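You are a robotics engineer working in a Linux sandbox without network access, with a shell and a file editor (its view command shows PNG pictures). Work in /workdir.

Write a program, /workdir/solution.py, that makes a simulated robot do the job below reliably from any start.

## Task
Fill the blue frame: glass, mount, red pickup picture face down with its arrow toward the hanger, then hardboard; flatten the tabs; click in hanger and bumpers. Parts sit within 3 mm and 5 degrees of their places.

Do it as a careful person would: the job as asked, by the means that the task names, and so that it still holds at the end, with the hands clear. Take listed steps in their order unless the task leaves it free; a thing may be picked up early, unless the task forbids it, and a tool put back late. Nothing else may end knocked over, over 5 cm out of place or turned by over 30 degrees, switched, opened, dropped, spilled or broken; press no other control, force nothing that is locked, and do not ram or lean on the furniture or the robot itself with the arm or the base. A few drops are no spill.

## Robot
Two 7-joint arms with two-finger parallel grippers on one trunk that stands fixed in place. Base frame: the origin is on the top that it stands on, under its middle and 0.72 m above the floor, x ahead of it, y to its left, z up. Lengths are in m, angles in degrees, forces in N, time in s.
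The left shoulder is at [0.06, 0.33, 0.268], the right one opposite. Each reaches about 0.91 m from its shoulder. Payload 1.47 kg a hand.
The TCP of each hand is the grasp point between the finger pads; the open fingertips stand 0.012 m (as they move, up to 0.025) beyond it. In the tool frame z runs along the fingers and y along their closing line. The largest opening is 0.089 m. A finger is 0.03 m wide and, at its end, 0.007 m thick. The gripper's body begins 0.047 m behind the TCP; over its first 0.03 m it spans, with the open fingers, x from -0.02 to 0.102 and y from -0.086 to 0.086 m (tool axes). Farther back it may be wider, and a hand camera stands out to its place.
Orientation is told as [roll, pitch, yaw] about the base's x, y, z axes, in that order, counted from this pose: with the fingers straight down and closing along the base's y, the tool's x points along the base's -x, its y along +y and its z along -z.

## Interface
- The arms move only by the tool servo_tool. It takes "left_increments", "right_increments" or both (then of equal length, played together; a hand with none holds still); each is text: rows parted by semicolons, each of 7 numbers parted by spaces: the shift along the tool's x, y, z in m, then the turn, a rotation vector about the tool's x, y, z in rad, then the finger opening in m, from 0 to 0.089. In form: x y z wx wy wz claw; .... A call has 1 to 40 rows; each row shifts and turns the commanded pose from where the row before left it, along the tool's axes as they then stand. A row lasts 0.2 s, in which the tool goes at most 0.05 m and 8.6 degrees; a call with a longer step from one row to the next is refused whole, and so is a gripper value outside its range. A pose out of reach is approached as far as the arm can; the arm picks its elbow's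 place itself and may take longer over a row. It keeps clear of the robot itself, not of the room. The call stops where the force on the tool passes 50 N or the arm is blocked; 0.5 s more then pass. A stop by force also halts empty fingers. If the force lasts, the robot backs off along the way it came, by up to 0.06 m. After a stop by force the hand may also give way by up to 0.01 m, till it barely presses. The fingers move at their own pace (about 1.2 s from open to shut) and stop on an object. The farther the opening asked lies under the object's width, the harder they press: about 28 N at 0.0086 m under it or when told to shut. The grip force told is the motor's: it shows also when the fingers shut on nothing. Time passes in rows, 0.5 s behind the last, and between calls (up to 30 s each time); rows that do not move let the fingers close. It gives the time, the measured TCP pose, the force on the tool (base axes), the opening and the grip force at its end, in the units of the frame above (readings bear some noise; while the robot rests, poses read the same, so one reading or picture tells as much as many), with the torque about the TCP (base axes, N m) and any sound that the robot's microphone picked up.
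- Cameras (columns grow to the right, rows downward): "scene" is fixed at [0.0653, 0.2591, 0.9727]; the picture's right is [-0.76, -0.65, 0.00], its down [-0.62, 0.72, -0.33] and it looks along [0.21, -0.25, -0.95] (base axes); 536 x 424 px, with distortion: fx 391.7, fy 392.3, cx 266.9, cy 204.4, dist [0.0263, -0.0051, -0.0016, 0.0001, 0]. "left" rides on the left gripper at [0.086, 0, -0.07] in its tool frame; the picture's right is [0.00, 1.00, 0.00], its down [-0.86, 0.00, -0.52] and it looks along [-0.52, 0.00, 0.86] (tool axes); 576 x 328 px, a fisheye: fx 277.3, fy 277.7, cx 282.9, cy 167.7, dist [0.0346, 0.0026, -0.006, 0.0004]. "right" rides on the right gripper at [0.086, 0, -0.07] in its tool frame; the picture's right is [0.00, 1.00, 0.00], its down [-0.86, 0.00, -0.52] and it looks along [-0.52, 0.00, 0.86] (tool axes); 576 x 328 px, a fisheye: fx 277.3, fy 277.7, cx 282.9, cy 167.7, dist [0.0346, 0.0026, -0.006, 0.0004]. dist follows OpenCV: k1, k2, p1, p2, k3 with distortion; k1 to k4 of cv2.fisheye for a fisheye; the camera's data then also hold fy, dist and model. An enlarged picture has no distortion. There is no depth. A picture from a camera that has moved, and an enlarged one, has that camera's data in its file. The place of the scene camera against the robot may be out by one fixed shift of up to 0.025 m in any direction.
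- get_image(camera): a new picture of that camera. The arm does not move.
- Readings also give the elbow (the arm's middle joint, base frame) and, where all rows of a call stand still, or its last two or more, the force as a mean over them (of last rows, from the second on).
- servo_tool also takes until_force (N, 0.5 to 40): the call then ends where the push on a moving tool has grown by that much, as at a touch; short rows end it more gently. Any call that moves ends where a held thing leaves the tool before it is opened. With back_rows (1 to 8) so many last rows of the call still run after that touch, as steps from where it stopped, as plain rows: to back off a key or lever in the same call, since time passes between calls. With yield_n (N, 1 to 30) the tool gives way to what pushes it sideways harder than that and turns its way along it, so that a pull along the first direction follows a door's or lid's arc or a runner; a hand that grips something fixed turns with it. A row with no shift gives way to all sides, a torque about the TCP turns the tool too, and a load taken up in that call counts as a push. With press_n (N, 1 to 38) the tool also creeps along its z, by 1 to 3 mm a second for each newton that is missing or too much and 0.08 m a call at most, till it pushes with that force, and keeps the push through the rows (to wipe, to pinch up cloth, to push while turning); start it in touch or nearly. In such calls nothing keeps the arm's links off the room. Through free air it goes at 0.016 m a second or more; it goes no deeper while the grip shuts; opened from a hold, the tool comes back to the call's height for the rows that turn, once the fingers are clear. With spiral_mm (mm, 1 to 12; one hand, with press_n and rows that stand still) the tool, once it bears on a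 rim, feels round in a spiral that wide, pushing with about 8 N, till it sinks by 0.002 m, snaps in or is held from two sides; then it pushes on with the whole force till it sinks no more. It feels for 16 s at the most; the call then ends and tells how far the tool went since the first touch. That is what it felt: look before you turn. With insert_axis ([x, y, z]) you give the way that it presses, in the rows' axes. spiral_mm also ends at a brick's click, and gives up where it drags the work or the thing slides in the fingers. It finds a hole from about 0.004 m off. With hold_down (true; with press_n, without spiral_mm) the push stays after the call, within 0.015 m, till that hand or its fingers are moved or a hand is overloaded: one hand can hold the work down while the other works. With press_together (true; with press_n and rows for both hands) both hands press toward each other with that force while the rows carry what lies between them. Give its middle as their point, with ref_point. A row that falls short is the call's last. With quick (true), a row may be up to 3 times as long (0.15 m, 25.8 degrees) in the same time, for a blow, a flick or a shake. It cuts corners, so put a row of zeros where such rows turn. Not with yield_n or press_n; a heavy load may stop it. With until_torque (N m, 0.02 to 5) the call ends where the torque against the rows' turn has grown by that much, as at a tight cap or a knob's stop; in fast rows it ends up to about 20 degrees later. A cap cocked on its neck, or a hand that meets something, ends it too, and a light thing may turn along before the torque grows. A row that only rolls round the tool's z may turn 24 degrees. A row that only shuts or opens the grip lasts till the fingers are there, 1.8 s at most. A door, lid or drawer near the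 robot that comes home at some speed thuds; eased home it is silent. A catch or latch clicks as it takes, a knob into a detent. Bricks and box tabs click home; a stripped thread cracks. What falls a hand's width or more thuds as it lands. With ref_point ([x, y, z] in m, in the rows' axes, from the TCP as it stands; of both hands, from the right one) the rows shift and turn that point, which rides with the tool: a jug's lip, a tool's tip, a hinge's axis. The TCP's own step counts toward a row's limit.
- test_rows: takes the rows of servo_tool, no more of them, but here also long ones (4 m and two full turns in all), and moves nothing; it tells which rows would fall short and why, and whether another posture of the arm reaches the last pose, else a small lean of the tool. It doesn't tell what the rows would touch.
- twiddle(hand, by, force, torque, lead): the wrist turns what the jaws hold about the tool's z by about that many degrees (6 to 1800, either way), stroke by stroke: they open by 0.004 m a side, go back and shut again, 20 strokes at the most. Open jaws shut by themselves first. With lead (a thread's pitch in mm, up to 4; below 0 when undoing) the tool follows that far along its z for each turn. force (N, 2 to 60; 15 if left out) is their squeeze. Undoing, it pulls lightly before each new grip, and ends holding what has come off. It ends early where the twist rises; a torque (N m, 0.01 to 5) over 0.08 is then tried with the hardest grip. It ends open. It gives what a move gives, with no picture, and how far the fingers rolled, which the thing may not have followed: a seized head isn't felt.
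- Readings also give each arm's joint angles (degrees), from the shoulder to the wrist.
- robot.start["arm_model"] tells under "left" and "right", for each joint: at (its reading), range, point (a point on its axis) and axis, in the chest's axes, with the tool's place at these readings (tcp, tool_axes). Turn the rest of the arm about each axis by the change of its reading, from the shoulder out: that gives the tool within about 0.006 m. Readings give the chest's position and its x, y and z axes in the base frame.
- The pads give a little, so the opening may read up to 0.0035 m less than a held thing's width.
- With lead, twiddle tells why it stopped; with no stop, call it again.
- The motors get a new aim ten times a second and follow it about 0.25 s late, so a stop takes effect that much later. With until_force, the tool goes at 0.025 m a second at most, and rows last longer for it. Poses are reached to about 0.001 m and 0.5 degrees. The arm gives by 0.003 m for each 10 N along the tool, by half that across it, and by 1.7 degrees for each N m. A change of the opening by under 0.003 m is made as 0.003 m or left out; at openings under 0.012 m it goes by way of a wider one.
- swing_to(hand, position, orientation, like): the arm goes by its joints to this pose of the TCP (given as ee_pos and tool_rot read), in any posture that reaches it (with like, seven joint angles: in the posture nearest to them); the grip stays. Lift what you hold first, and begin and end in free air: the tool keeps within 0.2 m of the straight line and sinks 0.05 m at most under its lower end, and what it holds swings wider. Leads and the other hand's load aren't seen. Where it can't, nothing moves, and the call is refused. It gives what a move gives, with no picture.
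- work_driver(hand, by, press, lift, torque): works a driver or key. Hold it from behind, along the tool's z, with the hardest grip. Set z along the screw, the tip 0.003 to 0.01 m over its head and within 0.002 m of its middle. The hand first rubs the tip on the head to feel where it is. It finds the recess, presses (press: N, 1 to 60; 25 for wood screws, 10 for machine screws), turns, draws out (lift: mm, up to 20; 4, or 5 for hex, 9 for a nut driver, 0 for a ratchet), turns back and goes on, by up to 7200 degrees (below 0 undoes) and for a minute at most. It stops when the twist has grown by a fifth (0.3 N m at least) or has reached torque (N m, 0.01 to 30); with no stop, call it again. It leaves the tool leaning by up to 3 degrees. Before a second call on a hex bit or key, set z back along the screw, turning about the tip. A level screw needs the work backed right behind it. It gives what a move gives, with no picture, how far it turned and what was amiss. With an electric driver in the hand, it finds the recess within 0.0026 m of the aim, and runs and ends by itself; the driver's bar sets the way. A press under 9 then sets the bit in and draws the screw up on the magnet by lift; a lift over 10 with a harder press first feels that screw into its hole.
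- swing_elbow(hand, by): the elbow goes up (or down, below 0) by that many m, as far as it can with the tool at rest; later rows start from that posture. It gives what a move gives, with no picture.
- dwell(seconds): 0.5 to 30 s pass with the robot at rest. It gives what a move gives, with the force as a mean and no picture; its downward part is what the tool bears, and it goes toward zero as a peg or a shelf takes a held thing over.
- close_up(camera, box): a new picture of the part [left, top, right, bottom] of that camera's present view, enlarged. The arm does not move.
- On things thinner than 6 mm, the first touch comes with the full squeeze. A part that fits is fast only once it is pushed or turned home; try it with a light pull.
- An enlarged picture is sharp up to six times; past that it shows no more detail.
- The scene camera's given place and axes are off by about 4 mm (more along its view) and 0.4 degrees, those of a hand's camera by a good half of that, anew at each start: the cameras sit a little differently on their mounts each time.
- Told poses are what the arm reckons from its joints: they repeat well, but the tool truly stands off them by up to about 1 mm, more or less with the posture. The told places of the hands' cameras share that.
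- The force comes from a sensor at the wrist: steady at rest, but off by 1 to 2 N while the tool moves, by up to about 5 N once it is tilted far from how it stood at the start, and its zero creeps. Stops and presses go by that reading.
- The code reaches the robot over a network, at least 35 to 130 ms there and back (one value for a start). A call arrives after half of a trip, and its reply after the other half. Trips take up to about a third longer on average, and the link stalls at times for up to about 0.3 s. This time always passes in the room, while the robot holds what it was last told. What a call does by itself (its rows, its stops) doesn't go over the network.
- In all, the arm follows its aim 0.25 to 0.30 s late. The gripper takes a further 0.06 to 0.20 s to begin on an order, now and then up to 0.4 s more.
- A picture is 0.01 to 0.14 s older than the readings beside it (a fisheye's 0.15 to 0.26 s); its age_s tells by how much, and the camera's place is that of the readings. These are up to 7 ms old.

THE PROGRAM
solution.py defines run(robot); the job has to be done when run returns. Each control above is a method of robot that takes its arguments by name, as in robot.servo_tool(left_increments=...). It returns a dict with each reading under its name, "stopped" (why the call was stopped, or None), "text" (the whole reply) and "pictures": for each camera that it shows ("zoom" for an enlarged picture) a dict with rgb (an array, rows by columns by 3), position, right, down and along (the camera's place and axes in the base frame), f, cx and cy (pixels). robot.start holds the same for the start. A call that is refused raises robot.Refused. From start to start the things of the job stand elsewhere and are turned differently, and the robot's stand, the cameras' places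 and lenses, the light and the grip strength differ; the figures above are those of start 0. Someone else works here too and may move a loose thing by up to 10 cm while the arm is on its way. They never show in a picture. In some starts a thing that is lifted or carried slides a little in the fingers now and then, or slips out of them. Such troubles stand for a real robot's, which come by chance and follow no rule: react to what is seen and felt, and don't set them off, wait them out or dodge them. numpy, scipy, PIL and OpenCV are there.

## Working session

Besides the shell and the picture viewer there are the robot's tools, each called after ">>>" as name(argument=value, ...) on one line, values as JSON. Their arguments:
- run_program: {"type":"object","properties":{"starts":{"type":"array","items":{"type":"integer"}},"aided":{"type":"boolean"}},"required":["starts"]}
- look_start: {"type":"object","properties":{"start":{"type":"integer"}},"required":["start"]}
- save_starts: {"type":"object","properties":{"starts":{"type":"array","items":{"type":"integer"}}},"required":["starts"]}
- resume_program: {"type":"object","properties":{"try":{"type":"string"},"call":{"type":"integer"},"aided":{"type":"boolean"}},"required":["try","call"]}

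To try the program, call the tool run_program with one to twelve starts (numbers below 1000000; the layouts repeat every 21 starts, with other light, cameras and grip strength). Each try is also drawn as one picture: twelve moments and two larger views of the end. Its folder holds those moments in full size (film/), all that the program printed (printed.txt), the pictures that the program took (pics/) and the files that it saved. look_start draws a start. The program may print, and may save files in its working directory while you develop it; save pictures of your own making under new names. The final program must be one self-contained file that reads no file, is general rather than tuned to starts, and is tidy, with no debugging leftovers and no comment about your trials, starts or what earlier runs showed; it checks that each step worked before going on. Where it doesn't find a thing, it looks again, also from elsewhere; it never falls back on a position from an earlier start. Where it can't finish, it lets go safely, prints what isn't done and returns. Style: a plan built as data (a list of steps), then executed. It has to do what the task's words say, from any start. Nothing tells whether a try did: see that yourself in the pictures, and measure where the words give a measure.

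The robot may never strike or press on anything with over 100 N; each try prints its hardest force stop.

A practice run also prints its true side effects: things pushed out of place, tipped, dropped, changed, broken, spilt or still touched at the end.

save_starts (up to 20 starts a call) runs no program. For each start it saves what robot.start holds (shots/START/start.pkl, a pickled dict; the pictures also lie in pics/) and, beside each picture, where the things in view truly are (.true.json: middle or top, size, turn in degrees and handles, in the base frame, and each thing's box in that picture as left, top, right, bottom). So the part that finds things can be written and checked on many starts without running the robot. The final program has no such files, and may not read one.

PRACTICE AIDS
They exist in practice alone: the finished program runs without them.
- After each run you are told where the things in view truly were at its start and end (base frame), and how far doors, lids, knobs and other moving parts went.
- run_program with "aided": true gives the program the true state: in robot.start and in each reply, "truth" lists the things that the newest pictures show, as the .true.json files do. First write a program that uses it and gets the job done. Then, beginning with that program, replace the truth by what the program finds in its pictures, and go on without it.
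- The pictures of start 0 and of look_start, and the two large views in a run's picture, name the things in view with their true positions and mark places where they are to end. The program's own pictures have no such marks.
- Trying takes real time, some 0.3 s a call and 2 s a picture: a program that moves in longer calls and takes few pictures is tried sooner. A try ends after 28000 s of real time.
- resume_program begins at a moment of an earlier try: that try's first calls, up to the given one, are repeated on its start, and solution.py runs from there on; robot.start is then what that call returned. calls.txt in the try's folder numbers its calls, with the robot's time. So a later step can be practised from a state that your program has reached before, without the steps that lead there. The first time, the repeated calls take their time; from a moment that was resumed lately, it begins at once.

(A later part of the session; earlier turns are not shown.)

```bash
cd /workdir && cat w/job.py
```

```text
# --------------------------------------------------------------------------- the job
TIP = np.array([0, 0, fingertip(0)])
TIP_CORNERS = np.array([TIP + [x, y, 0] for x in (-0.009, 0.009) for y in (-0.0065, 0.0065)])
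SHEET_GRIP, SHEET_OPENING = 0.02, 0.028
# Places, along the recess's wall and away from it, at which a sheet's foot is tried; and drags that bed a sheet.
SHEET_SEARCH = np.array([(0, 3.5), (-1.3, 4.5), (1.3, 4.5), (0, 7), (-2.6, 5), (2.6, 5), (-3.9, 5), (3.9, 5), (0, 5)]) / 1000
SHEET_DRAGS = np.array([(0, -5, 0), (0, -5, 0), (3, -3, 0), (-5, -3, 0), (0, 0, 0)]) / 1000
# Views as (yaw, pitch, sidestep), for the left hand; the right one takes them mirrored.
CALIBRATION_VIEWS = [(90, 20, 0.22), (180, 20, -0.22), (270, 20, 0.22), (180, -10, 0.15), (110, 0, -0.22)]
SURVEY_VIEWS = [(90, 10, 0.27), (180, 10, 0.27), (270, 20, 0.27), (135, -5, 0.27), (180, 15, 0.04), (270, 15, 0.04)]
HOLDING_FORCE = 32
# The way of a fingertip's leading corner, as (inward, up) from a tab's hinge, and the hand's (yaw, pitch, roll) for it.
TAB_TRACK = [(-0.016, 0.035), (-0.016, 0.011), (0.007, 0.011), (0.017, 0.007), (0.017, 0.012), (0.017, -0.006), (0.017, 0.035)]
FOLDS = [(yaw, pitch, roll) for pitch in (0, 15, -15) for roll in (0, 15, -15) for yaw in (0, 180)]


def around(yaw, pitch, widths=(0, 20, -20, 40, -40)):
    """Camera angles, from the wished ones outward."""
    return [(yaw + wider, pitch + steeper) for steeper in (0, 10, -10) for wider in widths]


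def require(condition, complaint):
    if not condition:
        raise Trouble(complaint)


class Bench(Cell):
    """Knows where the frame and the other things are."""

    def __init__(self, robot):
        super().__init__(robot)
        self.frame = None
        self.views = []
        self.racked, self.laid, self.arrow_side = {}, {}, 1
        self.folded, self.seated = set(), {}
        self.spots, self.barren = None, []
        self.things["unexplored"] = (BENCH, np.array([0.3, 0.6, RACK_TOP + 0.006]))

    def set_frame(self, frame):
        self.frame = frame
        self.things["frame"] = (frame @ pose([0, 0, -0.01]), np.r_[FRAME_HALF, 0.01])

    def survey(self, arms):
        """Pictures of the bench from above."""
        views = []
        for arm, (yaw, pitch, aside) in itertools.product(arms, SURVEY_VIEWS):
            arm.other.park()
            with contextlib.suppress(NoWay):
                views.append(arm.look(BENCH[:3, 3] + Y * arm.sign * aside, 0.25, 0.42, around(arm.sign * yaw, pitch)))
        require(views, "the hands get no view of the bench")
        return views

    def find_frame(self):
        for arm in self.arms:
            arm.grip(OPEN)
            arm.park()
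        rough = spot_frame([View(self.robot.get_image(camera="scene")["pictures"]["scene"])])
        if rough is None:
            rough = spot_frame(self.survey(self.arms))
        require(rough is not None, "the blue frame is not in sight")
        self.set_frame(rough)

    def see_frame(self, arm):
        """Looks at the frame, and around if it is not where it was."""
        for yaw in (180, 130, 230):
            view = arm.look(self.frame[:3, 3], 0.17, 0.3, around(yaw, 20))
            frame = fit_frame(view, self.frame)
            if frame is not None:
                self.set_frame(frame)
                return view
            rough = spot_frame([arm.wide()], self.frame, (0.25, 0.25))
            if rough is not None:
                self.set_frame(rough if rough[:3, 1] @ self.frame[:3, 1] > 0 else rough @ pose(rotation=turn(Z, 180)))
        raise Trouble("the frame is not to be seen")

    def calibrate(self, side):
        """Finds how a hand's camera sits, and which side of the frame takes the hanger, from the frame's holes."""
        arm = getattr(self, side)
        arm.other.park()
        self.see_frame(arm)
        frame, views = self.frame, []
        for yaw, pitch, aside in CALIBRATION_VIEWS:
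            view = arm.look(frame[:3, 3], 0.17, 0.3, around(arm.sign * yaw, pitch), arm.sign * aside)
            views.append((view, fit(FRAME, [view], frame, (0.006, 0.006, 0.002, 0, 0, 2))[0]))
        ways = [([(view, find_holes(view, at @ way)) for view, at in views], frame @ way)
                for way in (pose(), pose(rotation=turn(Z, 180)))]
        sightings, frame = max(ways, key=lambda way: sum(len(holes) for _, holes in way[0]))
        sightings = [(view, holes) for view, holes in sightings if len(holes) >= 4]
        require(sum(len(holes) > 4 for _, holes in sightings) >= 4, "too few of the frame's holes show")
        frame, arm.correction, sound = calibrate(sightings, frame)
        log('CAL', side, six(frame), six(arm.correction), sound, [len(h) for _, h in sightings])  #DEV
        require(sound, "the views of the frame do not agree")
        self.set_frame(frame)
        for view, _ in views:
            view.camera = view.told @ arm.correction
        self.views += [view for view, _ in views] + self.survey([arm])

    def find_sheets(self):
        """Finds the sheets in their rack and tells them apart; their y is turned to the picture's front."""
        views = self.views = self.views or self.survey(self.arms)
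        sheets = spot_sheets(views)
        require(sheets is not None, "the sheets are not in sight")
        sheets = [fit(SHEET, views, at, (0.004, 0.002, 0.001, 0, 0, 1.5), at)[0] for at in sheets]
        colours = [edge_colour(views, at) for at in sheets]
        glass = int(np.argmax([green / red for red, green, _ in colours]))
        hardboard, *papers = sorted(set(range(4)) - {glass}, key=lambda k: colours[k].sum())
        middle = (sheets[papers[0]][:3, 3] + sheets[papers[1]][:3, 3]) / 2 - Z * 0.045
        arm, matches = self.nearest_first(middle)[0], []
        arm.other.park()
        for way in (pose(), pose(rotation=turn(Z, 180))):
            view = arm.look(middle, 0.125, 0.33, around(azimuth((sheets[0] @ way)[:3, 1]), 7))
            matches += [(match, k, side, way) for k in papers for match, side in zip(arrow_match(view, sheets[k]), (1, -1))]
        match, picture, self.arrow_side, way = max(matches, key=lambda m: m[0])
        log('SHEETS', np.round(colours), [round(float(m[0]), 2) for m in matches], [six(s) for s in sheets])  #DEV
        require(match > 0.5, "the arrow on the picture does not show")
        numbers = {"glass": glass, "mount": sum(papers) - picture, "picture": picture, "hardboard": hardboard}
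        self.racked = {name: sheets[k] @ way for name, k in numbers.items()}
        for name, at in self.racked.items():
            self.things[name] = (at @ pose([0, 0, -SHEET_WIDTH / 2]), np.array([SHEET_LENGTH, 0.004, SHEET_WIDTH]) / 2)
            self.things["slot for " + name] = (at_height(at, 0), np.array([0.065, 0.022, 0.028]))
        self.things.pop("unexplored", None)


class Sheets(Bench):
    """Lays the sheets into the frame."""

    def bed(self, name):
        """The height of a sheet's bed over the frame's upper side."""
        return sum(itertools.takewhile(lambda t: t != THICKNESS[name], THICKNESS.values())) - RECESS_DEPTH

    def layings(self, name):
        """Ways (side, lean, last lean) to tip a sheet into the frame; side 1 brings its upper edge to the hanger."""
        sides = [self.arrow_side] if name == "picture" else [self.arrow_side, -self.arrow_side]
        return [(side, *leans) for leans in ((30, 30), (25, 20), (20, 10), (15, 0)) for side in sides]

    def laying(self, name, held, way):
        """Tool poses: over the recess, with the sheet standing in it, and then letting it sink on one finger."""
        (side, lean, last_lean), up = way, self.frame[:3, 2]
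        ahead = side * self.frame[:3, 1]
        foot = apply(self.frame, [0, -side * (RECESS_HALF[1] - THICKNESS[name] / 2), self.bed(name)])
        tipping = np.cross(up, ahead)
        standing = placed(turn(tipping, lean) @ basis(ahead, up), [0, 0, -SHEET_WIDTH], foot) @ inverse(held)
        path = [shifted(standing, up * 0.045 + ahead * 0.008), shifted(standing, up * 0.016), standing]
        finger = np.array([0, math.copysign(SHEET_OPENING / 2, standing[:3, 1] @ ahead), fingertip(SHEET_OPENING)])
        beside = tipping * ((standing[:3, 3] - foot) @ tipping)
        last_tilt = 90 - math.degrees(math.asin((0.012 - self.bed(name)) / SHEET_WIDTH))
        for share in np.linspace(0, 1, 14):
            tilt = lean + 8 + share * (last_tilt - lean - 8)
            edge = foot + SHEET_WIDTH * turn(tipping, tilt) @ up + beside
            path.append(placed(turn(tipping, share * (last_lean - lean)) @ standing[:3, :3],
                               finger - Z * (0.017 - 0.011 * share), edge))
        return path + [shifted(path[-1], ahead * 0.012), shifted(path[-1], ahead * 0.012 + up * 0.05)]

    def outward(self, name):
        """The way along a racked sheet that leads toward the frame."""
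        along, place = self.racked[name][:3, 0], self.racked[name][:3, 3]
        return along * np.sign((self.frame[:3, 3] - place) @ along)

    def drawing(self, name, grip):
        """Tool poses that lift a sheet from its slot and draw it out from between the others."""
        return [grip, shifted(grip, Z * 0.05), shifted(grip, Z * 0.05 + self.outward(name) * 0.19)]

    def fetch_sheet(self, name):
        sheet, out = self.racked[name], self.outward(name)
        arm = self.nearest_first(sheet[:3, 3])[0]
        arm.other.park()
        grips = [placed(downward(azimuth(way)), TIP, sheet[:3, 3] - Z * SHEET_GRIP + out * offset)
                 for offset in (0, 0.012, 0.024) for way in (-out, out)]
        free = arm.clear_of(SHEET_OPENING, spare=["frame", name])
        options = (grip for way in self.layings(name) for grip in grips
                   if arm.posture_for(self.laying(name, inverse(grip) @ sheet, way), free) is not None)
        arm.grip(0.022)
        grip = arm.approach(options, lambda at: [shifted(at, Z * 0.05), *self.drawing(name, at)], arm.clear_of(0.022, spare=[name]))
        view = arm.zoom(sheet[:3, 3], 0.1)
        edge, share = fit(SHEET, [view], sheet, (0, 0.002, 0, 0, 0, 0), sheet, [(fingers(0.022), arm.tool)])
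        log('RACKED', name, share, six(inverse(sheet) @ edge))  #DEV
        require(share > 0.25, f"the {name} is not in its slot")
        require(not arm.feel(grip, force=4, step=0.004), f"the fingers met something at the {name}")
        arm.grip(0.0)
        require(abs(arm.width - THICKNESS[name]) < 0.0009, f"the fingers did not close on the {name}")
        arm.holds, arm.held = name, inverse(arm.tool) @ sheet
        self.things.pop(name, None)
        _, lifted, drawn = self.drawing(name, grip)
        arm.move(lifted, step=0.012)
        arm.move(drawn)
        return arm

    def check_sheet(self, arm, side):
        """Measures with the other hand's camera how the sheet lies in the fingers, and where the frame is."""
        sheet = arm.tool @ arm.held
        angles = around(azimuth(side * self.frame[:3, 1]), -5, (0, 15, -15, 30, -30, 45, -45, 60, -60))
        angles += around(azimuth(-side * self.frame[:3, 1]), -35, (0, 20, -20, 40, -40, 60, -60))
        view = arm.other.look(apply(sheet, [0, 0, -0.12]), 0.16, 0.33, angles)
        hand = [(fingers(arm.width), arm.tool)]
        sheet, share = fit(SHEET, [view], sheet, (0.004, 0, 0.004, 0, 3, 0), pose(apply(arm.tool, TIP), sheet[:3, :3]), hand)
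        frame = fit_frame(view, self.frame, hand + [(SHEET, sheet)])
        log('INHAND', arm.holds, round(share, 2), six(inverse(arm.tool @ arm.held) @ sheet), frame is not None and six(inverse(self.frame) @ frame))  #DEV
        require(share > 0.3, f"the {arm.holds} does not show in the fingers")
        arm.held = inverse(arm.tool) @ sheet
        require(frame is not None, "the frame has been moved")
        self.set_frame(frame)

    def tip_in(self, arm):
        """Stands the held sheet against one wall of the recess and lets it sink toward the other."""
        name = arm.holds
        way = arm.approach(self.layings(name), lambda way: self.laying(name, arm.held, way),
                           arm.clear_of(SHEET_OPENING, spare=["frame"], load=False))
        self.check_sheet(arm, way[0])
        over, low, standing, *sinking, aside, away = path = self.laying(name, arm.held, way)
        if not arm.can_follow(arm.joints, path, arm.clear_of(SHEET_OPENING, spare=["frame"], load=False)):
            arm.other.park()
        arm.move(over)
        heights, margin = [], -0.6 * self.bed(name)
        for along, off in SHEET_SEARCH:
            ahead = self.frame[:3, 1] * way[0] * off
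            arm.settle(shifted(low, self.frame[:3, 0] * along + ahead), apply(arm.held, [0, 0, -SHEET_WIDTH]))
            touched = arm.feel(shifted(arm.aim, standing[:3, 3] - low[:3, 3] - Z * 0.005), force=2)
            heights.append(arm.tool[2, 3] - standing[2, 3])
            log('STAND', name, way, touched, heights[-1] * 1000)  #DEV
            if touched and heights[-1] < max(margin, max(heights) - margin):
                break
        else:
            arm.move(over)
            raise Trouble(f"the {name} does not come to stand in the recess")
        arm.move(shifted(arm.aim, -ahead), step=0.001)
        arm.grip(SHEET_OPENING)
        arm.holds, self.laid[name] = None, way[0]
        arm.move(*sinking, step=0.015)
        arm.move(aside, step=0.002)
        arm.move(away)

    def bed_sheet(self, arm, name):
        """Feels whether a sheet's last edge has come down, and drags the sheet off the rim if not."""
        axes = self.frame @ pose(rotation=turn(Z, 90 - 90 * self.laid[name]))

        def plan(angles):
            spots = [placed(axes[:3, :3] @ downward(*angles), TIP, apply(axes, Y * y)) for y in (0.079, 0.051)]
            return [shifted(at, Z * lift) for at in spots for lift in (0.03, -0.012, 0.03)]

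        def height(over, deep):
            arm.move(over, shifted(deep, Z * 0.026))
            arm.feel(deep, force=2.5)
            return apply(inverse(axes), apply(arm.tool, TIP))[2]
        arm.grip(0.0)
        angles = [(yaw, 0, roll) for roll in (0, 15, -15) for yaw in (0, 180)]
        over_rim, rim, _, over, deep, _ = plan(arm.approach(angles, plan, arm.clear_of(0.0, spare=["frame"])))
        level = height(over_rim, rim) + self.bed(name) + THICKNESS[name]
        arm.move(over_rim)
        for drag in SHEET_DRAGS:
            rise = height(over, deep) - level
            log('RISE', name, round(rise * 1000, 1))  #DEV
            if rise < 0.0015:
                break
            arm.press(5, axes[:3, :3] @ drag)
            arm.back_off(Z * 0.015)
        arm.move(over)
        require(-0.0025 < rise < 0.0015, f"the {name} does not lie flat in the recess")

    def lay_sheet(self, name):
        if name not in self.laid:
            self.tip_in(next((arm for arm in self.arms if arm.holds == name), None) or self.fetch_sheet(name))
        self.with_either_arm(self.frame[:3, 3], lambda arm: self.bed_sheet(arm, name))

    def check_arrow(self):
        view = self.with_either_arm(self.frame[:3, 3], self.see_frame)
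        right, wrong = arrow_match(view, self.frame @ pose([0, SHEET_WIDTH / 2, self.bed("picture")], basis(-Z, Y)))
        log('ARROW', right, wrong)  #DEV
        require(right > max(wrong, 0.4), "the picture shows no arrow toward the hanger")

    def return_sheet(self, arm):
        """Stands the held sheet back in its slot."""
        name = arm.holds
        arm.other.park()
        *_, over, home = arm.approach([self.drawing(name, self.racked[name] @ inverse(arm.held))[::-1]], lambda path: path,
                                      arm.clear_of(0.022, spare=[name], load=False))
        arm.move(over, step=0.02)
        arm.feel(home)
        arm.grip(0.022)
        arm.holds = None
        arm.move(over)


class Tabs(Sheets):
    """Folds the tabs down with one hand while the other holds the frame."""

    def folding(self, number, way):
        """Tool poses that take a fingertip's corner round a tab's hinge and then down on the tab."""
        tab = self.frame @ TABS[number]
        rotation = tab[:3, :3] @ downward(*way)
        corner = max(TIP_CORNERS * [way[1] != 0, 1, 1], key=lambda corner: rotation @ corner @ (2 * tab[:3, 1] - tab[:3, 2]))
        return [placed(rotation, corner, apply(tab, [0, y, z])) for y, z in TAB_TRACK]

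    def holding(self, way):
        """Tool poses that put the shut fingers on the hardboard, leaning outward."""
        bearing, lean, yaw = way
        spot = apply(self.frame, np.clip(0.06 * heading(bearing) @ self.frame[:3, :3], [-0.055, -0.03, 0], [0.055, 0.03, 0]))
        at = placed(turn(heading(bearing + 90), lean) @ downward(bearing + yaw), TIP, spot)
        return [shifted(at, Z * lift) for lift in (0.05, 0.012, -0.008)]

    def hold_frame(self, holder, numbers):
        """Presses on the hardboard so that the other hand has room at these tabs."""
        def leaves_room(way):
            joints = holder.posture_for(self.holding(way)[::-1], holder.clear_of(0.0, spare=["frame"]))
            if joints is None:
                return False
            clear = holder.other.clear_of(0.0, spare=["frame"], other=(joints, 0.0), margin=0.008)
            return all(any(holder.other.posture_for(self.folding(number, fold), clear) is not None for fold in FOLDS)
                       for number in numbers)
        ways = [(holder.sign * 90 + swing, lean, yaw) for lean in (20, 30) for swing in (0, 25, -25, 50, -50) for yaw in (90, -90)]
        holder.grip(0.0)
        _, low, deep = self.holding(holder.approach(filter(leaves_room, ways), self.holding, holder.clear_of(0.0, spare=["frame"])))
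        holder.move(low)
        require(holder.feel(deep), "the hardboard is not under the fingers")
        holder.hold_down(HOLDING_FORCE)

    def fold_tab(self, arm, number):
        way = arm.approach(FOLDS, lambda way: self.folding(number, way), arm.clear_of(0.0, spare=["frame"]))
        _, start, tilted, low, over, flat, away = self.folding(number, way)
        arm.move(start, step=0.012)
        arm.shove(tilted)
        arm.shove(low)
        arm.back_off(over[:3, 3] - arm.aim[:3, 3])
        for force, allowed in ((30, 0.001), (42, 0.0022)):
            require(arm.feel(flat), "a tab is not under the fingers")
            arm.bear_down(force)
            arm.back_off(over[:3, 3] - arm.aim[:3, 3])
            arm.feel(flat, force=2.5)
            height = apply(inverse(self.frame @ TABS[number]) @ arm.tool, TIP_CORNERS)[:, 2].min()
            log('TAB', number, way, force, round(height * 1000, 1), arm.other.force)  #DEV
            arm.back_off(over[:3, 3] - arm.aim[:3, 3])
            if height < allowed:
                self.folded.add(number)
                break
        arm.move(away)

    def check_tabs(self):
        """Keeps as folded only those tabs that show on the hardboard."""
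        arm = self.right
        arm.other.park()
        arm.grip(OPEN)
        view = self.see_frame(arm)
        log('TABS', [round(float(tab_contrast(view, self.frame @ tab)), 2) for tab in TABS])  #DEV
        self.folded = {number for number in self.folded if tab_contrast(view, self.frame @ TABS[number]) > 0.4}

    def flatten_tabs(self):
        order = sorted(range(len(TABS)), key=lambda number: (self.frame @ TABS[number])[1, 3])
        for arm, numbers in ((self.left, order[3:]), (self.right, order[:3])):
            self.check_tabs()
            numbers = [number for number in numbers if number not in self.folded]
            if numbers:
                arm.park()
                arm.grip(0.0)
                self.hold_frame(arm.other, numbers)
                for number in numbers:
                    self.fold_tab(arm, number)
                arm.other.back_off(Z * 0.06)
        self.check_tabs()
        self.robot.say('tab', 'frame')  #DEV
        require(len(self.folded) == len(TABS), "not all tabs lie flat")
```

```bash
cd /workdir && cat w/parts.py w/final.py w/dev.py w/main_dev.py w/main_final.py
```

```text
# Where fingers close on a part: the hand's yaws, the point between the fingertips, the part's width there,
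# and whether its head stays free for the other hand. They are listed by the part's kind and roll.
Pinch = collections.namedtuple("Pinch", "yaws point width head_free", defaults=[False])
ANY_YAW = range(0, 360, 15)
PINCHES = {("bumper", 0): [Pinch(ANY_YAW, (0, 0, 0.0015), 0.014)],
           ("bumper", TIPPED): [Pinch((90, -90), (0, 0.002, -0.0054), 0.014), Pinch((90, -90), (0, -0.0035, 0.0017), 0.014)],
           ("bumper", 90): [Pinch((-90,), (0, -0.004, -0.0165), 0.0046, True), Pinch((90, -90), (0, -0.004, 0.0045), 0.014),
                            Pinch((0, 180), (0, -0.004, 0.0015), 0.015)],
           ("bumper", 180): [Pinch(ANY_YAW, (0, 0, 0.001), 0.0046, True), Pinch(ANY_YAW, (0, 0, 0.0065), 0.014)],
           ("hanger", 0): [Pinch((0, 180), (0, 0, 0.0015), 0.012), Pinch((90, -90), (0, 0, 0.0015), 0.044)],
           ("hanger", 90): [Pinch((-90,), (0, -0.003, 0.0045), 0.044, True), Pinch((90,), (0, -0.003, 0.0045), 0.044),
                            *(Pinch((0, 180), (x, -0.003, 0.0015), 0.015) for x in (0.016, -0.016))],
           ("hanger", 180): [Pinch((90, -90), (0, 0, 0.006), 0.044, True), Pinch((0, 180), (0, 0, 0.006), 0.012)]}
# The hand's pitch, and where along the fingers' width the part then sits.
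LEANS = [(0, 0), (0, 0.009), (0, -0.009)] + [(-side * pitch, side * offset / 1000) for pitch, offset in (
    (15, 10), (15, 4), (22, 10), (22, 4), (30, 10), (35, 10), (30, 4), (35, 4), (22, -3), (22, -7), (30, -3)) for side in (1, -1)]
HOVER = 0.045
BEARINGS = np.array([heading(yaw) for yaw in range(0, 360, 5)])
MEETINGS = [(0.33, 0, 0.13), (0.38, 0, 0.2), (0.42, 0, 0.28)]
# Each seat's kind of part, its place in the frame, the number of its holes and a way along the wood.
SEATS = {"hanger": ("hanger", HOLES[4:].mean(0), (4, 5), X),
         **{f"bumper {k + 1}": ("bumper", HOLES[k], (k,), -X * np.sign(HOLES[k, 0])) for k in range(4)}}
# Offsets at which the pegs are tried, along and across the camera's line of sight.
PEG_SEARCH = np.array([(0, 0, 0), (-1.7, 0, 0), (1.7, 0, 0), (0, 1.5, 0), (0, -1.5, 0), (-3.4, 0, 0), (3.4, 0, 0),
                       (-1.7, 1.5, 0), (1.7, -1.5, 0), (1.7, 1.5, 0), (-1.7, -1.5, 0), (-5.1, 0, 0), (5.1, 0, 0)]) / 1000


def grips(pinch, roll, leans=LEANS):
    """Tool poses, in a part's frame, at which the fingers close on it."""
    rest = turn(X, -roll)
    for pitch, offset in leans if pinch.point[2] > 0 else leans[:1]:
        corner = (math.copysign(0.015, pitch) + offset) * math.sin(math.radians(pitch))
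        if pitch and pinch.width < 0.005:
            lift = corner + 0.0018  # On a peg, the fingers' low corner has to pass over the head.
        elif roll == 0 and corner > 0.0045:
            lift = max(0, corner - 0.007)  # It cannot stay above the pegs, so it goes down to the bench.
        else:
            lift = max(0, corner - 0.002)
        for yaw in pinch.yaws if lift < 0.004 else ():
            yield placed(rest @ downward(yaw, pitch), [offset, 0, fingertip(pinch.width)], pinch.point + rest[:, 2] * lift)


def sweep(balls, height):
    """How far the balls stand out toward each bearing, below a height."""
    low = balls[balls[:, 2] - balls[:, 3] < height]
    return np.max(low[:, :3] @ BEARINGS.T + low[:, 3:], axis=0, initial=-1.0)


def promising(options, part, opening, touches):
    """The grips that may miss what the fingers have met, the likeliest first.

    Each touch is the height at which it came, and balls that cover the fingers where they were to go."""
    if not touches:
        return options
    height = max(touch[0] for touch in touches)
    met = np.min([sweep(balls, height) for _, balls in touches], 0)
    chances = np.array([np.clip(met - sweep(moved_balls(part @ grip, finger_balls(opening)), height), 0, 0.006).sum() for grip in options])
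    return [options[k] for k in np.argsort(-(chances // 0.02), kind="stable") if chances[k] > 0.005]


def opening_for(width):
    return width + (0.014 if width > 0.01 else 0.0075)


def drawn_back(tool, distance):
    return tool @ pose(-Z * distance)


def reaching(tool):
    return [drawn_back(tool, HOVER), tool]


def by_the_head(arm):
    """Tells whether a hand holds its part so that the pegs stand clear ahead of the fingers."""
    corners = apply(inverse(arm.held), [[x, 0, fingertip(arm.width)] for x in (-0.015, 0.015)])
    return arm.held[2, 2] < -0.7 and arm.width < 0.02 and corners[:, 2].min() > -0.002


class Parts(Tabs):
    """Clicks the hanger and the bumpers into the frame."""

    def list_parts(self):
        """Notes where the loose parts may lie."""
        views, self.views = self.views or self.survey(self.arms), []
        fixtures = [box for name, box in self.things.items() if name.startswith("slot")] + ROBOT_BODY
        taken = [(self.frame @ pose(SEATS[name][1]), np.array([0.022 * (name == "hanger"), 0, 0])) for name in self.seated]
        self.things = {name: box for name, box in self.things.items() if not name.startswith("loose")}
        self.spots = {}
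        for kind in PARTS:
            def likelihood(spot):
                ball, on_frame = np.array([[*spot[0], 0.012]]), np.all(np.abs(apply(inverse(self.frame), spot[0])[:2]) < FRAME_HALF)
                possible = box_gap(ball, fixtures + taken) > 0 and ball_gap(ball, self.bases) > -0.008 and on_frame == (spot[0][2] > 0.01)
                return possible * spot[1] * 0.5 ** sum(np.linalg.norm(spot[0] - place) < 0.02 for place in self.barren)
            spots = sorted(spot_parts(kind, views) + spot_parts(kind, views, self.frame, (0.14, 0.14)), key=likelihood, reverse=True)
            missing = sum(seat[0] == kind for name, seat in SEATS.items() if name not in self.seated)
            self.spots[kind] = [place for place, _ in filter(likelihood, spots[:missing])]
            log('SPOTS', kind, [(np.round(s[0] * 1000).astype(int).tolist(), round(float(likelihood(s)), 2)) for s in spots[:missing + 2]])  #DEV
            for k, place in enumerate(self.spots[kind]):
                self.things[f"loose {kind} {k}"] = (pose(place), np.array([0.005, 0.005, 0.015]))

    def examine(self, kind, spot):
        """Looks at a spot from three sides; gives the roll and pose of the part there, or None."""
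        def from_sides(arm):
            arm.grip(OPEN)
            views, first = [], azimuth(spot - arm.shoulder) + 180
            for pitch in (0, -15, 0):
                def novelty(yaw):
                    return min([110] + [abs(wrap(yaw - azimuth(view.camera[:3, 2]))) for view in views]) - 0.1 * abs(wrap(yaw - first))
                angles = [(yaw, other) for pitches in ((pitch, pitch + 15, pitch - 15), (-30, 30, -40))
                          for yaw in sorted(ANY_YAW, key=novelty, reverse=True) for other in pitches]
                views.append(arm.look(spot + Z * 0.008, 0.04, 0.19, angles))
            return views
        return find_part(kind, self.with_either_arm(spot, from_sides), spot)

    def take(self, arm, kind, roll, part, width, options, touches, blockers=()):
        """Closes a hand on a part that lies on the bench or in the other hand."""
        opening = opening_for(width)
        own = [name for name, (at, _) in self.things.items() if name.startswith("loose") and np.hypot(*(at - part)[:2, 3]) < 0.018]
        spare = own + ["frame"] * bool(part[2, 3] > FRAME_HEIGHT)
        leeway = (0.003, 0.003, 0, 0, 0, 0 if kind == "bumper" and roll % 180 == 0 else 3)
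        arm.grip(opening)
        for _ in range(16):
            grip = arm.approach(promising(options, part, opening, touches), lambda grip: reaching(part @ grip),
                                arm.clear_of(opening, spare, margin=0.002, low=CLUTTER / 2))
            view, hands = arm.zoom(part[:3, 3], 0.04), [*blockers, (fingers(opening), arm.tool)]
            before = part  #DEV
            part = fit(PARTS[kind], [view], part, leeway, rest_axes(part, roll), hands)[0]
            log('HOVER', arm.side, kind, round(1000 * evidence(PARTS[kind], [view], part, hands)), six(inverse(before) @ part))  #DEV
            require(evidence(PARTS[kind], [view], part, hands) > 0.5 * LEAST_EVIDENCE[kind], f"the {kind} is no longer there")
            arm.feel(part @ grip, step=0.003)
            log('DOWN', six(inverse(part @ grip) @ arm.tool))  #DEV
            if (inverse(arm.tool) @ part @ grip)[2, 3] < 0.0032:
                break
            touches.append((moved_balls(arm.tool, finger_balls(opening))[:, 2].min() - 0.002, moved_balls(part @ grip, finger_balls(opening))))
            arm.move(drawn_back(part @ grip, HOVER))
        else:
            raise NoWay(f"something is in the fingers' way at the {kind}")
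        arm.grip(0.0)
        log('WIDTH', arm.width * 1000)  #DEV
        if not 0.7 * width < arm.width < width + 0.002:
            arm.grip(opening)
            raise Trouble(f"the fingers did not close on the {kind}")
        arm.holds, arm.held = kind, inverse(arm.tool) @ part
        arm.held[1, 3] = inverse(grip)[1, 3]
        for name in own:
            del self.things[name]
        return arm

    def check_part(self, arm):
        """Measures how the part sits in the fingers; gives the camera's line of sight to it."""
        part = arm.tool @ arm.held
        view, hand = arm.zoom(part[:3, 3], 0.03), [(fingers(arm.width), arm.tool)]
        axes = pose(apply(part, [0, 0, 0.004]), arm.tool[:3, :3])
        seen, share = fit(PARTS[arm.holds], [view], part, (0.003, 0, 0, 0, 1.5 * (arm.holds == "hanger"), 0), axes, hand)
        log('HELD', arm.holds, round(share, 2), round(1000 * evidence(PARTS[arm.holds], [view], seen, hand)), six(inverse(axes) @ seen @ inverse(part) @ axes))  #DEV
        require(share > 0.3, f"the {arm.holds} does not show in the fingers")
        arm.held = inverse(arm.tool) @ seen
        return unit(seen[:3, 3] - view.eye)

    def pick_part(self, kind):
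        """Lifts a loose part; gives the arm and its pinch."""
        if self.spots is None or not self.spots[kind]:
            self.list_parts()
        spots, self.spots = self.spots, None
        require(spots[kind], f"no {kind} is in sight")
        spot = spots[kind].pop(0)
        found = self.examine(kind, spot)
        if found is None:
            self.barren.append(spot)
            raise Trouble(f"no {kind} is where one seemed to be")
        (roll, part), touches = found, []
        for pinch in PINCHES[kind, roll]:
            with contextlib.suppress(NoWay):
                arm = self.with_either_arm(spot, lambda arm: self.take(arm, kind, roll, part, pinch.width, list(grips(pinch, roll)), touches))
                arm.move(drawn_back(arm.aim, HOVER), step=0.012)
                self.spots = spots
                return arm, pinch
        raise Trouble(f"the {kind} is out of the fingers' reach")

    def set_down(self, arm):
        """Lays the held part on the hardboard, where either hand can take it from any side."""
        kind, opening = arm.holds, opening_for(arm.width)
        roll = min((0, 90, 180, 270), key=lambda roll: rest_axes(arm.held, roll)[2, 2])

        def plan(yaw):
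            return [placed(turn(Z, yaw) @ turn(X, roll), [0, 0, 0.0015], self.frame[:3, 3] + Z * lift) @ inverse(arm.held)
                    for lift in (0.05, 0.02, -0.002)]
        arm.other.park()
        over, low, deep = plan(arm.approach(ANY_YAW, plan, arm.clear_of(opening, spare=["frame"], load=False, low=CLUTTER / 2)))
        arm.move(low)
        arm.feel(deep, force=2)
        arm.grip(opening)
        arm.holds = None
        arm.move(over, step=0.012)
        if self.spots is not None:
            self.spots[kind].insert(0, self.frame[:3, 3])

    def meeting(self, giver):
        """The giver's pose from which the other hand gets its part by the head, and that hand's grips; or None."""
        taker, pinch = giver.other, PINCHES[giver.holds, 0][0]
        for place, lean in itertools.product(MEETINGS, (45, 60, 30, 88, 75)):
            tool = placed(downward(-90 * giver.sign, -lean), giver.held[:3, 3], place)
            part = tool @ giver.held
            joints = giver.posture_for([tool, drawn_back(tool, 0.06)], giver.clear_of(giver.width))
            if part[2, 2] > -0.1 and joints is not None:
                clear = taker.clear_of(opening_for(pinch.width), other=(joints, giver.width), margin=0.008)
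                options = [grip for grip in grips(pinch, 0, LEANS[:1])
                           if taker.posture_for(reaching(part @ grip), clear) is not None]
                if options:
                    return tool, options
        return None

    def hand_over(self, giver):
        """Passes a part to the other hand, which takes it by the head; tells whether there was a way."""
        taker, kind = giver.other, giver.holds
        taker.park()
        meeting = self.meeting(giver)
        if meeting is None:
            return False
        giver.approach(meeting[:1], lambda at: [at, drawn_back(at, 0.06)], giver.clear_of(giver.width))
        self.check_part(giver)
        self.take(taker, kind, 0, giver.tool @ giver.held, PINCHES[kind, 0][0].width, meeting[1], [], [(fingers(giver.width), giver.tool)])
        giver.grip(giver.width + 0.014)
        giver.holds = None
        giver.move(drawn_back(giver.aim, 0.06), step=0.015)
        giver.park()
        return True

    def fetch_part(self, kind):
        """Gets a part into a hand, held by its head with the pegs ahead; gives that arm."""
        for _ in range(3):
            arm, pinch = self.pick_part(kind)
            if by_the_head(arm):
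                return arm
            if pinch.head_free and self.hand_over(arm):
                return arm.other
            self.set_down(arm)
        raise Trouble(f"the {kind} cannot be taken by its head")

    def seat(self, name, yaw):
        return self.frame @ pose(SEATS[name][1], turn(Z, yaw))

    def inserting(self, arm, name, yaw):
        """Tool poses: to see the hole from, over the wood beside it, over the hole, home, and drawn back."""
        home = self.seat(name, yaw) @ inverse(arm.held)
        over = shifted(home, Z * (PEG + 0.004))
        peek = shifted(home, Z * 0.03 - 0.012 * heading(azimuth(home[:3, 0])))
        return [peek, shifted(over, self.frame[:3, :3] @ SEATS[name][3] * 0.008), over, home, drawn_back(home, 0.04)]

    def find_seat(self, arm, name):
        """Shifts the frame's pose so that the seat's nearest hole lies where the hand's camera sees it."""
        eye = apply(inverse(self.frame) @ arm.tool, CAMERA_MOUNT[:3, 3])
        number = min(SEATS[name][2], key=lambda number: np.linalg.norm(HOLES[number] - eye))
        hole = apply(self.frame, HOLES[number])
        view = arm.zoom(hole, 0.03)
        pixel = find_hole(view, self.frame, number)
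        require(pixel is not None, f"the hole for the {name} does not show")
        log('HOLE', (view.on_plane(pixel, hole) - hole) * 1000)  #DEV
        self.set_frame(shifted(self.frame, view.on_plane(pixel, hole) - hole))

    def insert(self, arm, name):
        """Lets the held part's pegs down into their holes, and leaves it there."""
        kind, opening, clicks = arm.holds, opening_for(arm.width), self.clicks
        yaws = sorted(PINCHES[kind, 0][0].yaws, key=lambda yaw: gap(arm.aim, self.inserting(arm, name, yaw)[0])[1])
        yaw = arm.approach(yaws, lambda yaw: self.inserting(arm, name, yaw),
                           arm.clear_of(opening, spare=["frame"], load=False, low=CLUTTER / 2))
        self.find_seat(arm, name)
        sight = self.check_part(arm)
        _, beside, over, _, _ = self.inserting(arm, name, yaw)
        arm.move(shifted(beside, Z * 0.006))
        require(arm.feel(shifted(beside, -Z * 0.012), force=2), f"the {kind} does not come down on the frame")
        level = arm.tool[2, 3]
        error = level - (over[2, 3] - 0.004)
        arm.held = inverse(arm.tool) @ shifted(arm.tool @ arm.held, -error * sight / sight[2])
        arm.move(shifted(arm.aim, Z * 0.004))
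        _, _, over, home, away = self.inserting(arm, name, yaw)
        log('LEVEL', round(error * 1000, 1))  #DEV
        for slip in PEG_SEARCH:
            arm.settle(shifted(over, turn(Z, azimuth(sight)) @ slip), apply(arm.held, [0, 0, -PEG]))
            miss = (apply(arm.tool @ arm.held, [0, 0, -PEG]) - self.seat(name, yaw)[:3, 3]) @ turn(Z, azimuth(sight)) * 1000  #DEV
            arm.feel(at_height(arm.aim, home[2, 3]))
            first = level - arm.tool[2, 3]  #DEV
            if level - arm.tool[2, 3] < 0.004:
                arm.press(10)
            entered = level - arm.tool[2, 3] > 0.0035
            log('PEG', miss[:2], round(first * 1000, 1), round((level - arm.tool[2, 3]) * 1000, 1), 'sight', round(math.degrees(math.acos(-sight[2]))))  #DEV
            if entered:
                break
            arm.back_off(Z * 0.009)
        else:
            raise Trouble(f"the {kind} does not go into its seat")
        arm.grip(opening)
        arm.holds, self.seated[name] = None, clicks
        arm.back_off(away[:3, 3] - home[:3, 3])

    def press_home(self, arm, name):
        """Presses on a part that stands in its seat till it clicks."""
        def plan(yaw):
            return [placed(downward(yaw), TIP, apply(self.seat(name, 0), Z * (PART_TOP + lift))) for lift in (0.025, 0.008, -0.004)]
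        kind, clicks = SEATS[name][0], self.seated[name]
        yaws = sorted(azimuth(self.frame[:3, 0]) + np.array(PINCHES[kind, 0][0].yaws), key=lambda yaw: gap(arm.aim, plan(yaw)[0])[1])
        arm.grip(0.0)
        over, low, deep = plan(arm.approach(yaws, plan, arm.clear_of(0.0, spare=["frame"])))
        arm.move(low)
        if not arm.feel(deep):
            self.spots = None
            del self.seated[name]
            raise Trouble(f"the {name} is not in its seat")
        log('TOP', round((arm.tool[2, 3] - deep[2, 3] - 0.004) * 1000, 1))  #DEV
        for force in (25, 35, 43):
            arm.bear_down(force)
            log('PRESS', force, arm.force, self.clicks - clicks)  #DEV
            if self.clicks > clicks:
                break
        arm.back_off(over[:3, 3] - arm.aim[:3, 3])
        require(self.clicks > clicks, f"the {name} does not click")

    def click_in(self, name):
        kind = SEATS[name][0]
        if name in self.seated:
            self.with_either_arm(self.seat(name, 0)[:3, 3], lambda arm: self.press_home(arm, name))
        else:
            arm = next((arm for arm in self.arms if arm.holds == kind), None) or self.fetch_part(kind)
            self.insert(arm, name)
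            self.press_home(arm, name)


class Job(Parts):
    """Works through a plan, and gets over troubles where it can."""

    def draw_back(self):
        """Notes what the hands still hold, and takes them out of any contact."""
        for arm in self.arms:
            if arm.holds and arm.width < 0.0006:
                log('LOST', arm.holds)  #DEV
                arm.holds, self.spots = None, None
            if np.linalg.norm(arm.force) > 8 or not arm.clear_of(arm.opening, margin=0.008, floor=CLUTTER)(arm.joints):
                arm.back_off(-0.04 * arm.aim[:3, 2])

    def recover(self, regrip):
        """Gets ready for another go: finds the frame anew, and puts down a part that is badly held."""
        self.draw_back()
        if self.frame is not None:
            self.with_either_arm(self.frame[:3, 3], self.see_frame)
        for arm in self.arms:
            if arm.holds in PARTS and (regrip or not by_the_head(arm)):
                self.set_down(arm)

    def clear_hands(self):
        for arm in self.arms:
            arm.park()
            arm.grip(OPEN)

    def let_go(self):
        """Puts down what the hands hold and takes them away, as far as that can be done."""
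        faults = Trouble, self.robot.Refused
        with contextlib.suppress(*faults):
            self.draw_back()
        for arm in self.arms:
            with contextlib.suppress(*faults):
                if arm.holds:
                    self.set_down(arm) if arm.holds in PARTS else self.return_sheet(arm)
            with contextlib.suppress(*faults):
                if arm.holds:
                    arm.feel(at_height(arm.aim, 0.02), step=0.005)
                    arm.grip(opening_for(arm.width))
                    arm.holds = None
                    arm.back_off(Z * 0.05)
        with contextlib.suppress(*faults):
            self.clear_hands()

    def attempt(self, step, *things):
        """Carries out one step; gives what was wrong in the end, or None."""
        complaint = None
        for count in range(ATTEMPTS):
            try:
                if complaint:
                    self.recover(regrip=count > 1)
                step(self, *things)
                return None
            except (Trouble, self.robot.Refused) as trouble:
                complaint = str(trouble)
                log('TROUBLE', complaint, 'call', self.robot.n, [f.name for f in traceback.extract_tb(trouble.__traceback__)][1:])  #DEV
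        return complaint


ATTEMPTS = 6
PLAN = [("find the frame", Job.find_frame),
        ("measure the right camera", Job.calibrate, "right"),
        ("measure the left camera", Job.calibrate, "left"),
        ("find the sheets", Job.find_sheets),
        ("find the hanger and the bumpers", Job.list_parts),
        ("lay in the glass", Job.lay_sheet, "glass"),
        ("lay in the mount", Job.lay_sheet, "mount"),
        ("lay in the picture", Job.lay_sheet, "picture"),
        ("see that the arrow points to the hanger", Job.check_arrow),
        ("lay in the hardboard", Job.lay_sheet, "hardboard"),
        ("flatten the tabs", Job.flatten_tabs),
        *((f"click in the {name}", Job.click_in, name) for name in SEATS),
        ("take the hands away", Job.clear_hands)]


ARM_MODEL = {'left': {'at': [61.67, -30.41, -24.45, 125.7, -12.21, 82.55, -138.11], 'range': [[-175.0, 175.0], [-116.0, 118.0], [-175.0, 175.0], [-3.0, 181.0], [-175.0, 175.0], [-95.0, 178.0], [-175.0, 175.0]], 'point': [[0.06, 0.33, 0.0], [0.06, 0.33, 0.0], [-0.0104, 0.4605, 0.2527], [0.0283, 0.4346, 0.2769], [0.2995, 0.2136, 0.3078], [0.2995, 0.2136, 0.3078], [0.3562, 0.1629, 0.2109]], 'axis': [[0.0, 0.0, -1.0], [0.8802, 0.4745, 0.0], [0.2402, -0.4455, -0.8625], [0.6319, 0.7462, -0.2095], [-0.7386, 0.6617, 0.1291], [0.6673, 0.7448, 0.0002], [-0.0005, 0.0002, 1.0]], 'slides': [False, False, False, False, False, False, False], 'tcp': [0.3562, 0.1628, 0.0611], 'tool_axes': [[-1.0, -0.0005, -0.0005], [-0.0005, 1.0, -0.0002], [0.0005, -0.0002, -1.0]]}, 'right': {'at': [63.31, -22.95, -24.49, 122.5, -9.52, 78.78, -137.59], 'range': [[-175.0, 175.0], [-116.0, 118.0], [-175.0, 175.0], [-3.0, 181.0], [-175.0, 175.0], [-95.0, 178.0], [-175.0, 175.0]], 'point': [[0.06, -0.33, 0.0], [0.06, -0.33, 0.0], [0.0087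, -0.4321, 0.2698], [0.0479, -0.4025, 0.2885], [0.3154, -0.1753, 0.2965], [0.3154, -0.1753, 0.2965], [0.3715, -0.1241, 0.1994]], 'axis': [[0.0, 0.0, 1.0], [-0.8935, 0.4491, 0.0], [-0.1751, -0.3484, 0.9208], [-0.6417, 0.7497, 0.1616], [0.7238, 0.6617, -0.1954], [-0.6748, 0.738, -0.0006], [-0.0002, -0.001, -1.0]], 'slides': [False, False, False, False, False, False, False], 'tcp': [0.3715, -0.1242, 0.0496], 'tool_axes': [[-1.0, -0.0005, 0.0002], [-0.0005, 1.0, -0.001], [-0.0002, -0.001, -1.0]]}}
import pickle,os,traceback,functools
np.set_printoptions(precision=2, suppress=True, linewidth=200)
LOG=open('log.txt','w',buffering=1)
def log(*a): print(*a,file=LOG)
def six(T): return np.r_[T[:3,3]*1000,np.degrees(rotvec(T[:3,:3]))]
class Spy:
    def __init__(s, robot, verbose=True):
        s.r=robot; s.start=dict(robot.start); s.Refused=robot.Refused; s.n=0; s.last=robot.start; s.truth=robot.start.get('truth'); s.verbose=verbose; s.tag=''
        s.start.setdefault('arm_model',ARM_MODEL)
        if 'left' not in (s.start.get('pictures') or {}) or 'right' not in s.start['pictures']:
            s.start['pictures']={h:robot.get_image(camera=h)['pictures'][h] for h in('left','right')}; s.n=2
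        pickle.dump(s.start,open('start.pkl','wb'))
    def __getattr__(s,name):
        f=getattr(s.r,name)
        def call(**kw):
            try: r=f(**kw)
            except s.Refused as e:
                log('REFUSED',name,{k:v for k,v in kw.items() if 'incre' not in k},str(e)[:300]); raise
            s.n+=1
            if 'truth' in r: s.truth=r['truth']
            if 'left_ee_pos' in r:
                s.last=r
                if s.verbose:
                  for h in ('left','right'):
                    if h+'_increments' in kw or kw.get('hand')==h or (name=='dwell'):
                        extra={k:v for k,v in kw.items() if 'incre' not in k and k not in('hand','position','orientation','like')}
                        odd={k:v for k,v in r.items() if k not in('stopped','text','t','truth','pictures','stops so far') and not k.startswith(('left','right','chest','stopped in'))}
                        st=r['stopped'] or ''
                        if 'as much as was asked' in st: st='TOUCH'
                        log('#%d %.0f %s %s'%(s.n,r['t'],name[:2],h[0]),np.array(r[h+'_ee_pos'])*1000,np.round(r[h+'_tool_rot']).astype(int),'F',np.array(r[h+'_contact_force']),'w',round(r[h+'_grip_width']*1000,1),'q',np.round(r[h+'_joint angles']).astype(int),extra or '',st,odd or '')
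            if name=='test_rows' and 'fall short' in r['text']: log('#%d'%s.n,'TEST',r['text'][r['text'].find('('):][:150])
            if name in('get_image','close_up'):
                p=list(r['pictures'].values())[0]
                pickle.dump(dict(pic=p,tag=s.tag,camera=kw['camera'],read={k:v for k,v in s.last.items() if k not in('pictures','truth')},truth=r.get('truth')),open('p%03d.pkl'%s.n,'wb'))
                if s.verbose: log('#%d'%s.n,'pic',kw['camera'],kw.get('box',''),s.tag)
            return r
        return call
    def true(s,name):
        if not s.truth: return []
        t=s.truth['things'] if isinstance(s.truth,dict) else s.truth
        return [x for x in t if name in x['name']]
    def say(s,*names):
        for n in names:
            for x in s.true(n): log('   TRUE',x['name'],x['centre'],x.get('yaw'),x.get('tilt'),x.get('foot_top_z'),x.get('now',''))


def dump(job):
    d={k:v for k,v in job.__dict__.items() if k not in('robot','readings','left','right','arms','lenses','bases','views')}
    d['_arms']=[{k:getattr(a,k) for k in('correction','holds','held','opening')} for a in job.arms]
    return d
def run(robot):
    robot=Spy(robot); job=Job(robot); first=0
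    if RESUME:
        import base64
        first,d=pickle.loads(base64.b64decode(RESUME))
        for a,s in zip(job.arms,d.pop('_arms')): a.__dict__.update(s)
        job.__dict__.update(d)
    for k,(name,*step) in enumerate(PLAN):
        if k<first: continue
        log('STEP',k,name,'call',robot.n,'t',robot.last['t']); robot.tag=name
        pickle.dump((k,dump(job)),open('state%02d.pkl'%k,'wb'))
        try: bad=job.attempt(*step)
        except Exception as e:
            log(traceback.format_exc()); bad=repr(e)
        if bad: print('FAILED',name,bad); job.let_go(); break
    log('END calls',robot.n)


def run(robot):
    job = Job(robot)
    for number, (name, *step) in enumerate(PLAN):
        complaint = job.attempt(*step)
        if complaint:
            job.let_go()
            print(f"Stopped, as {complaint}. Not done: {'; '.join(left[0] for left in PLAN[number:])}.")
            return
    print("The frame is filled, and its tabs, hanger and bumpers are in place.")
```

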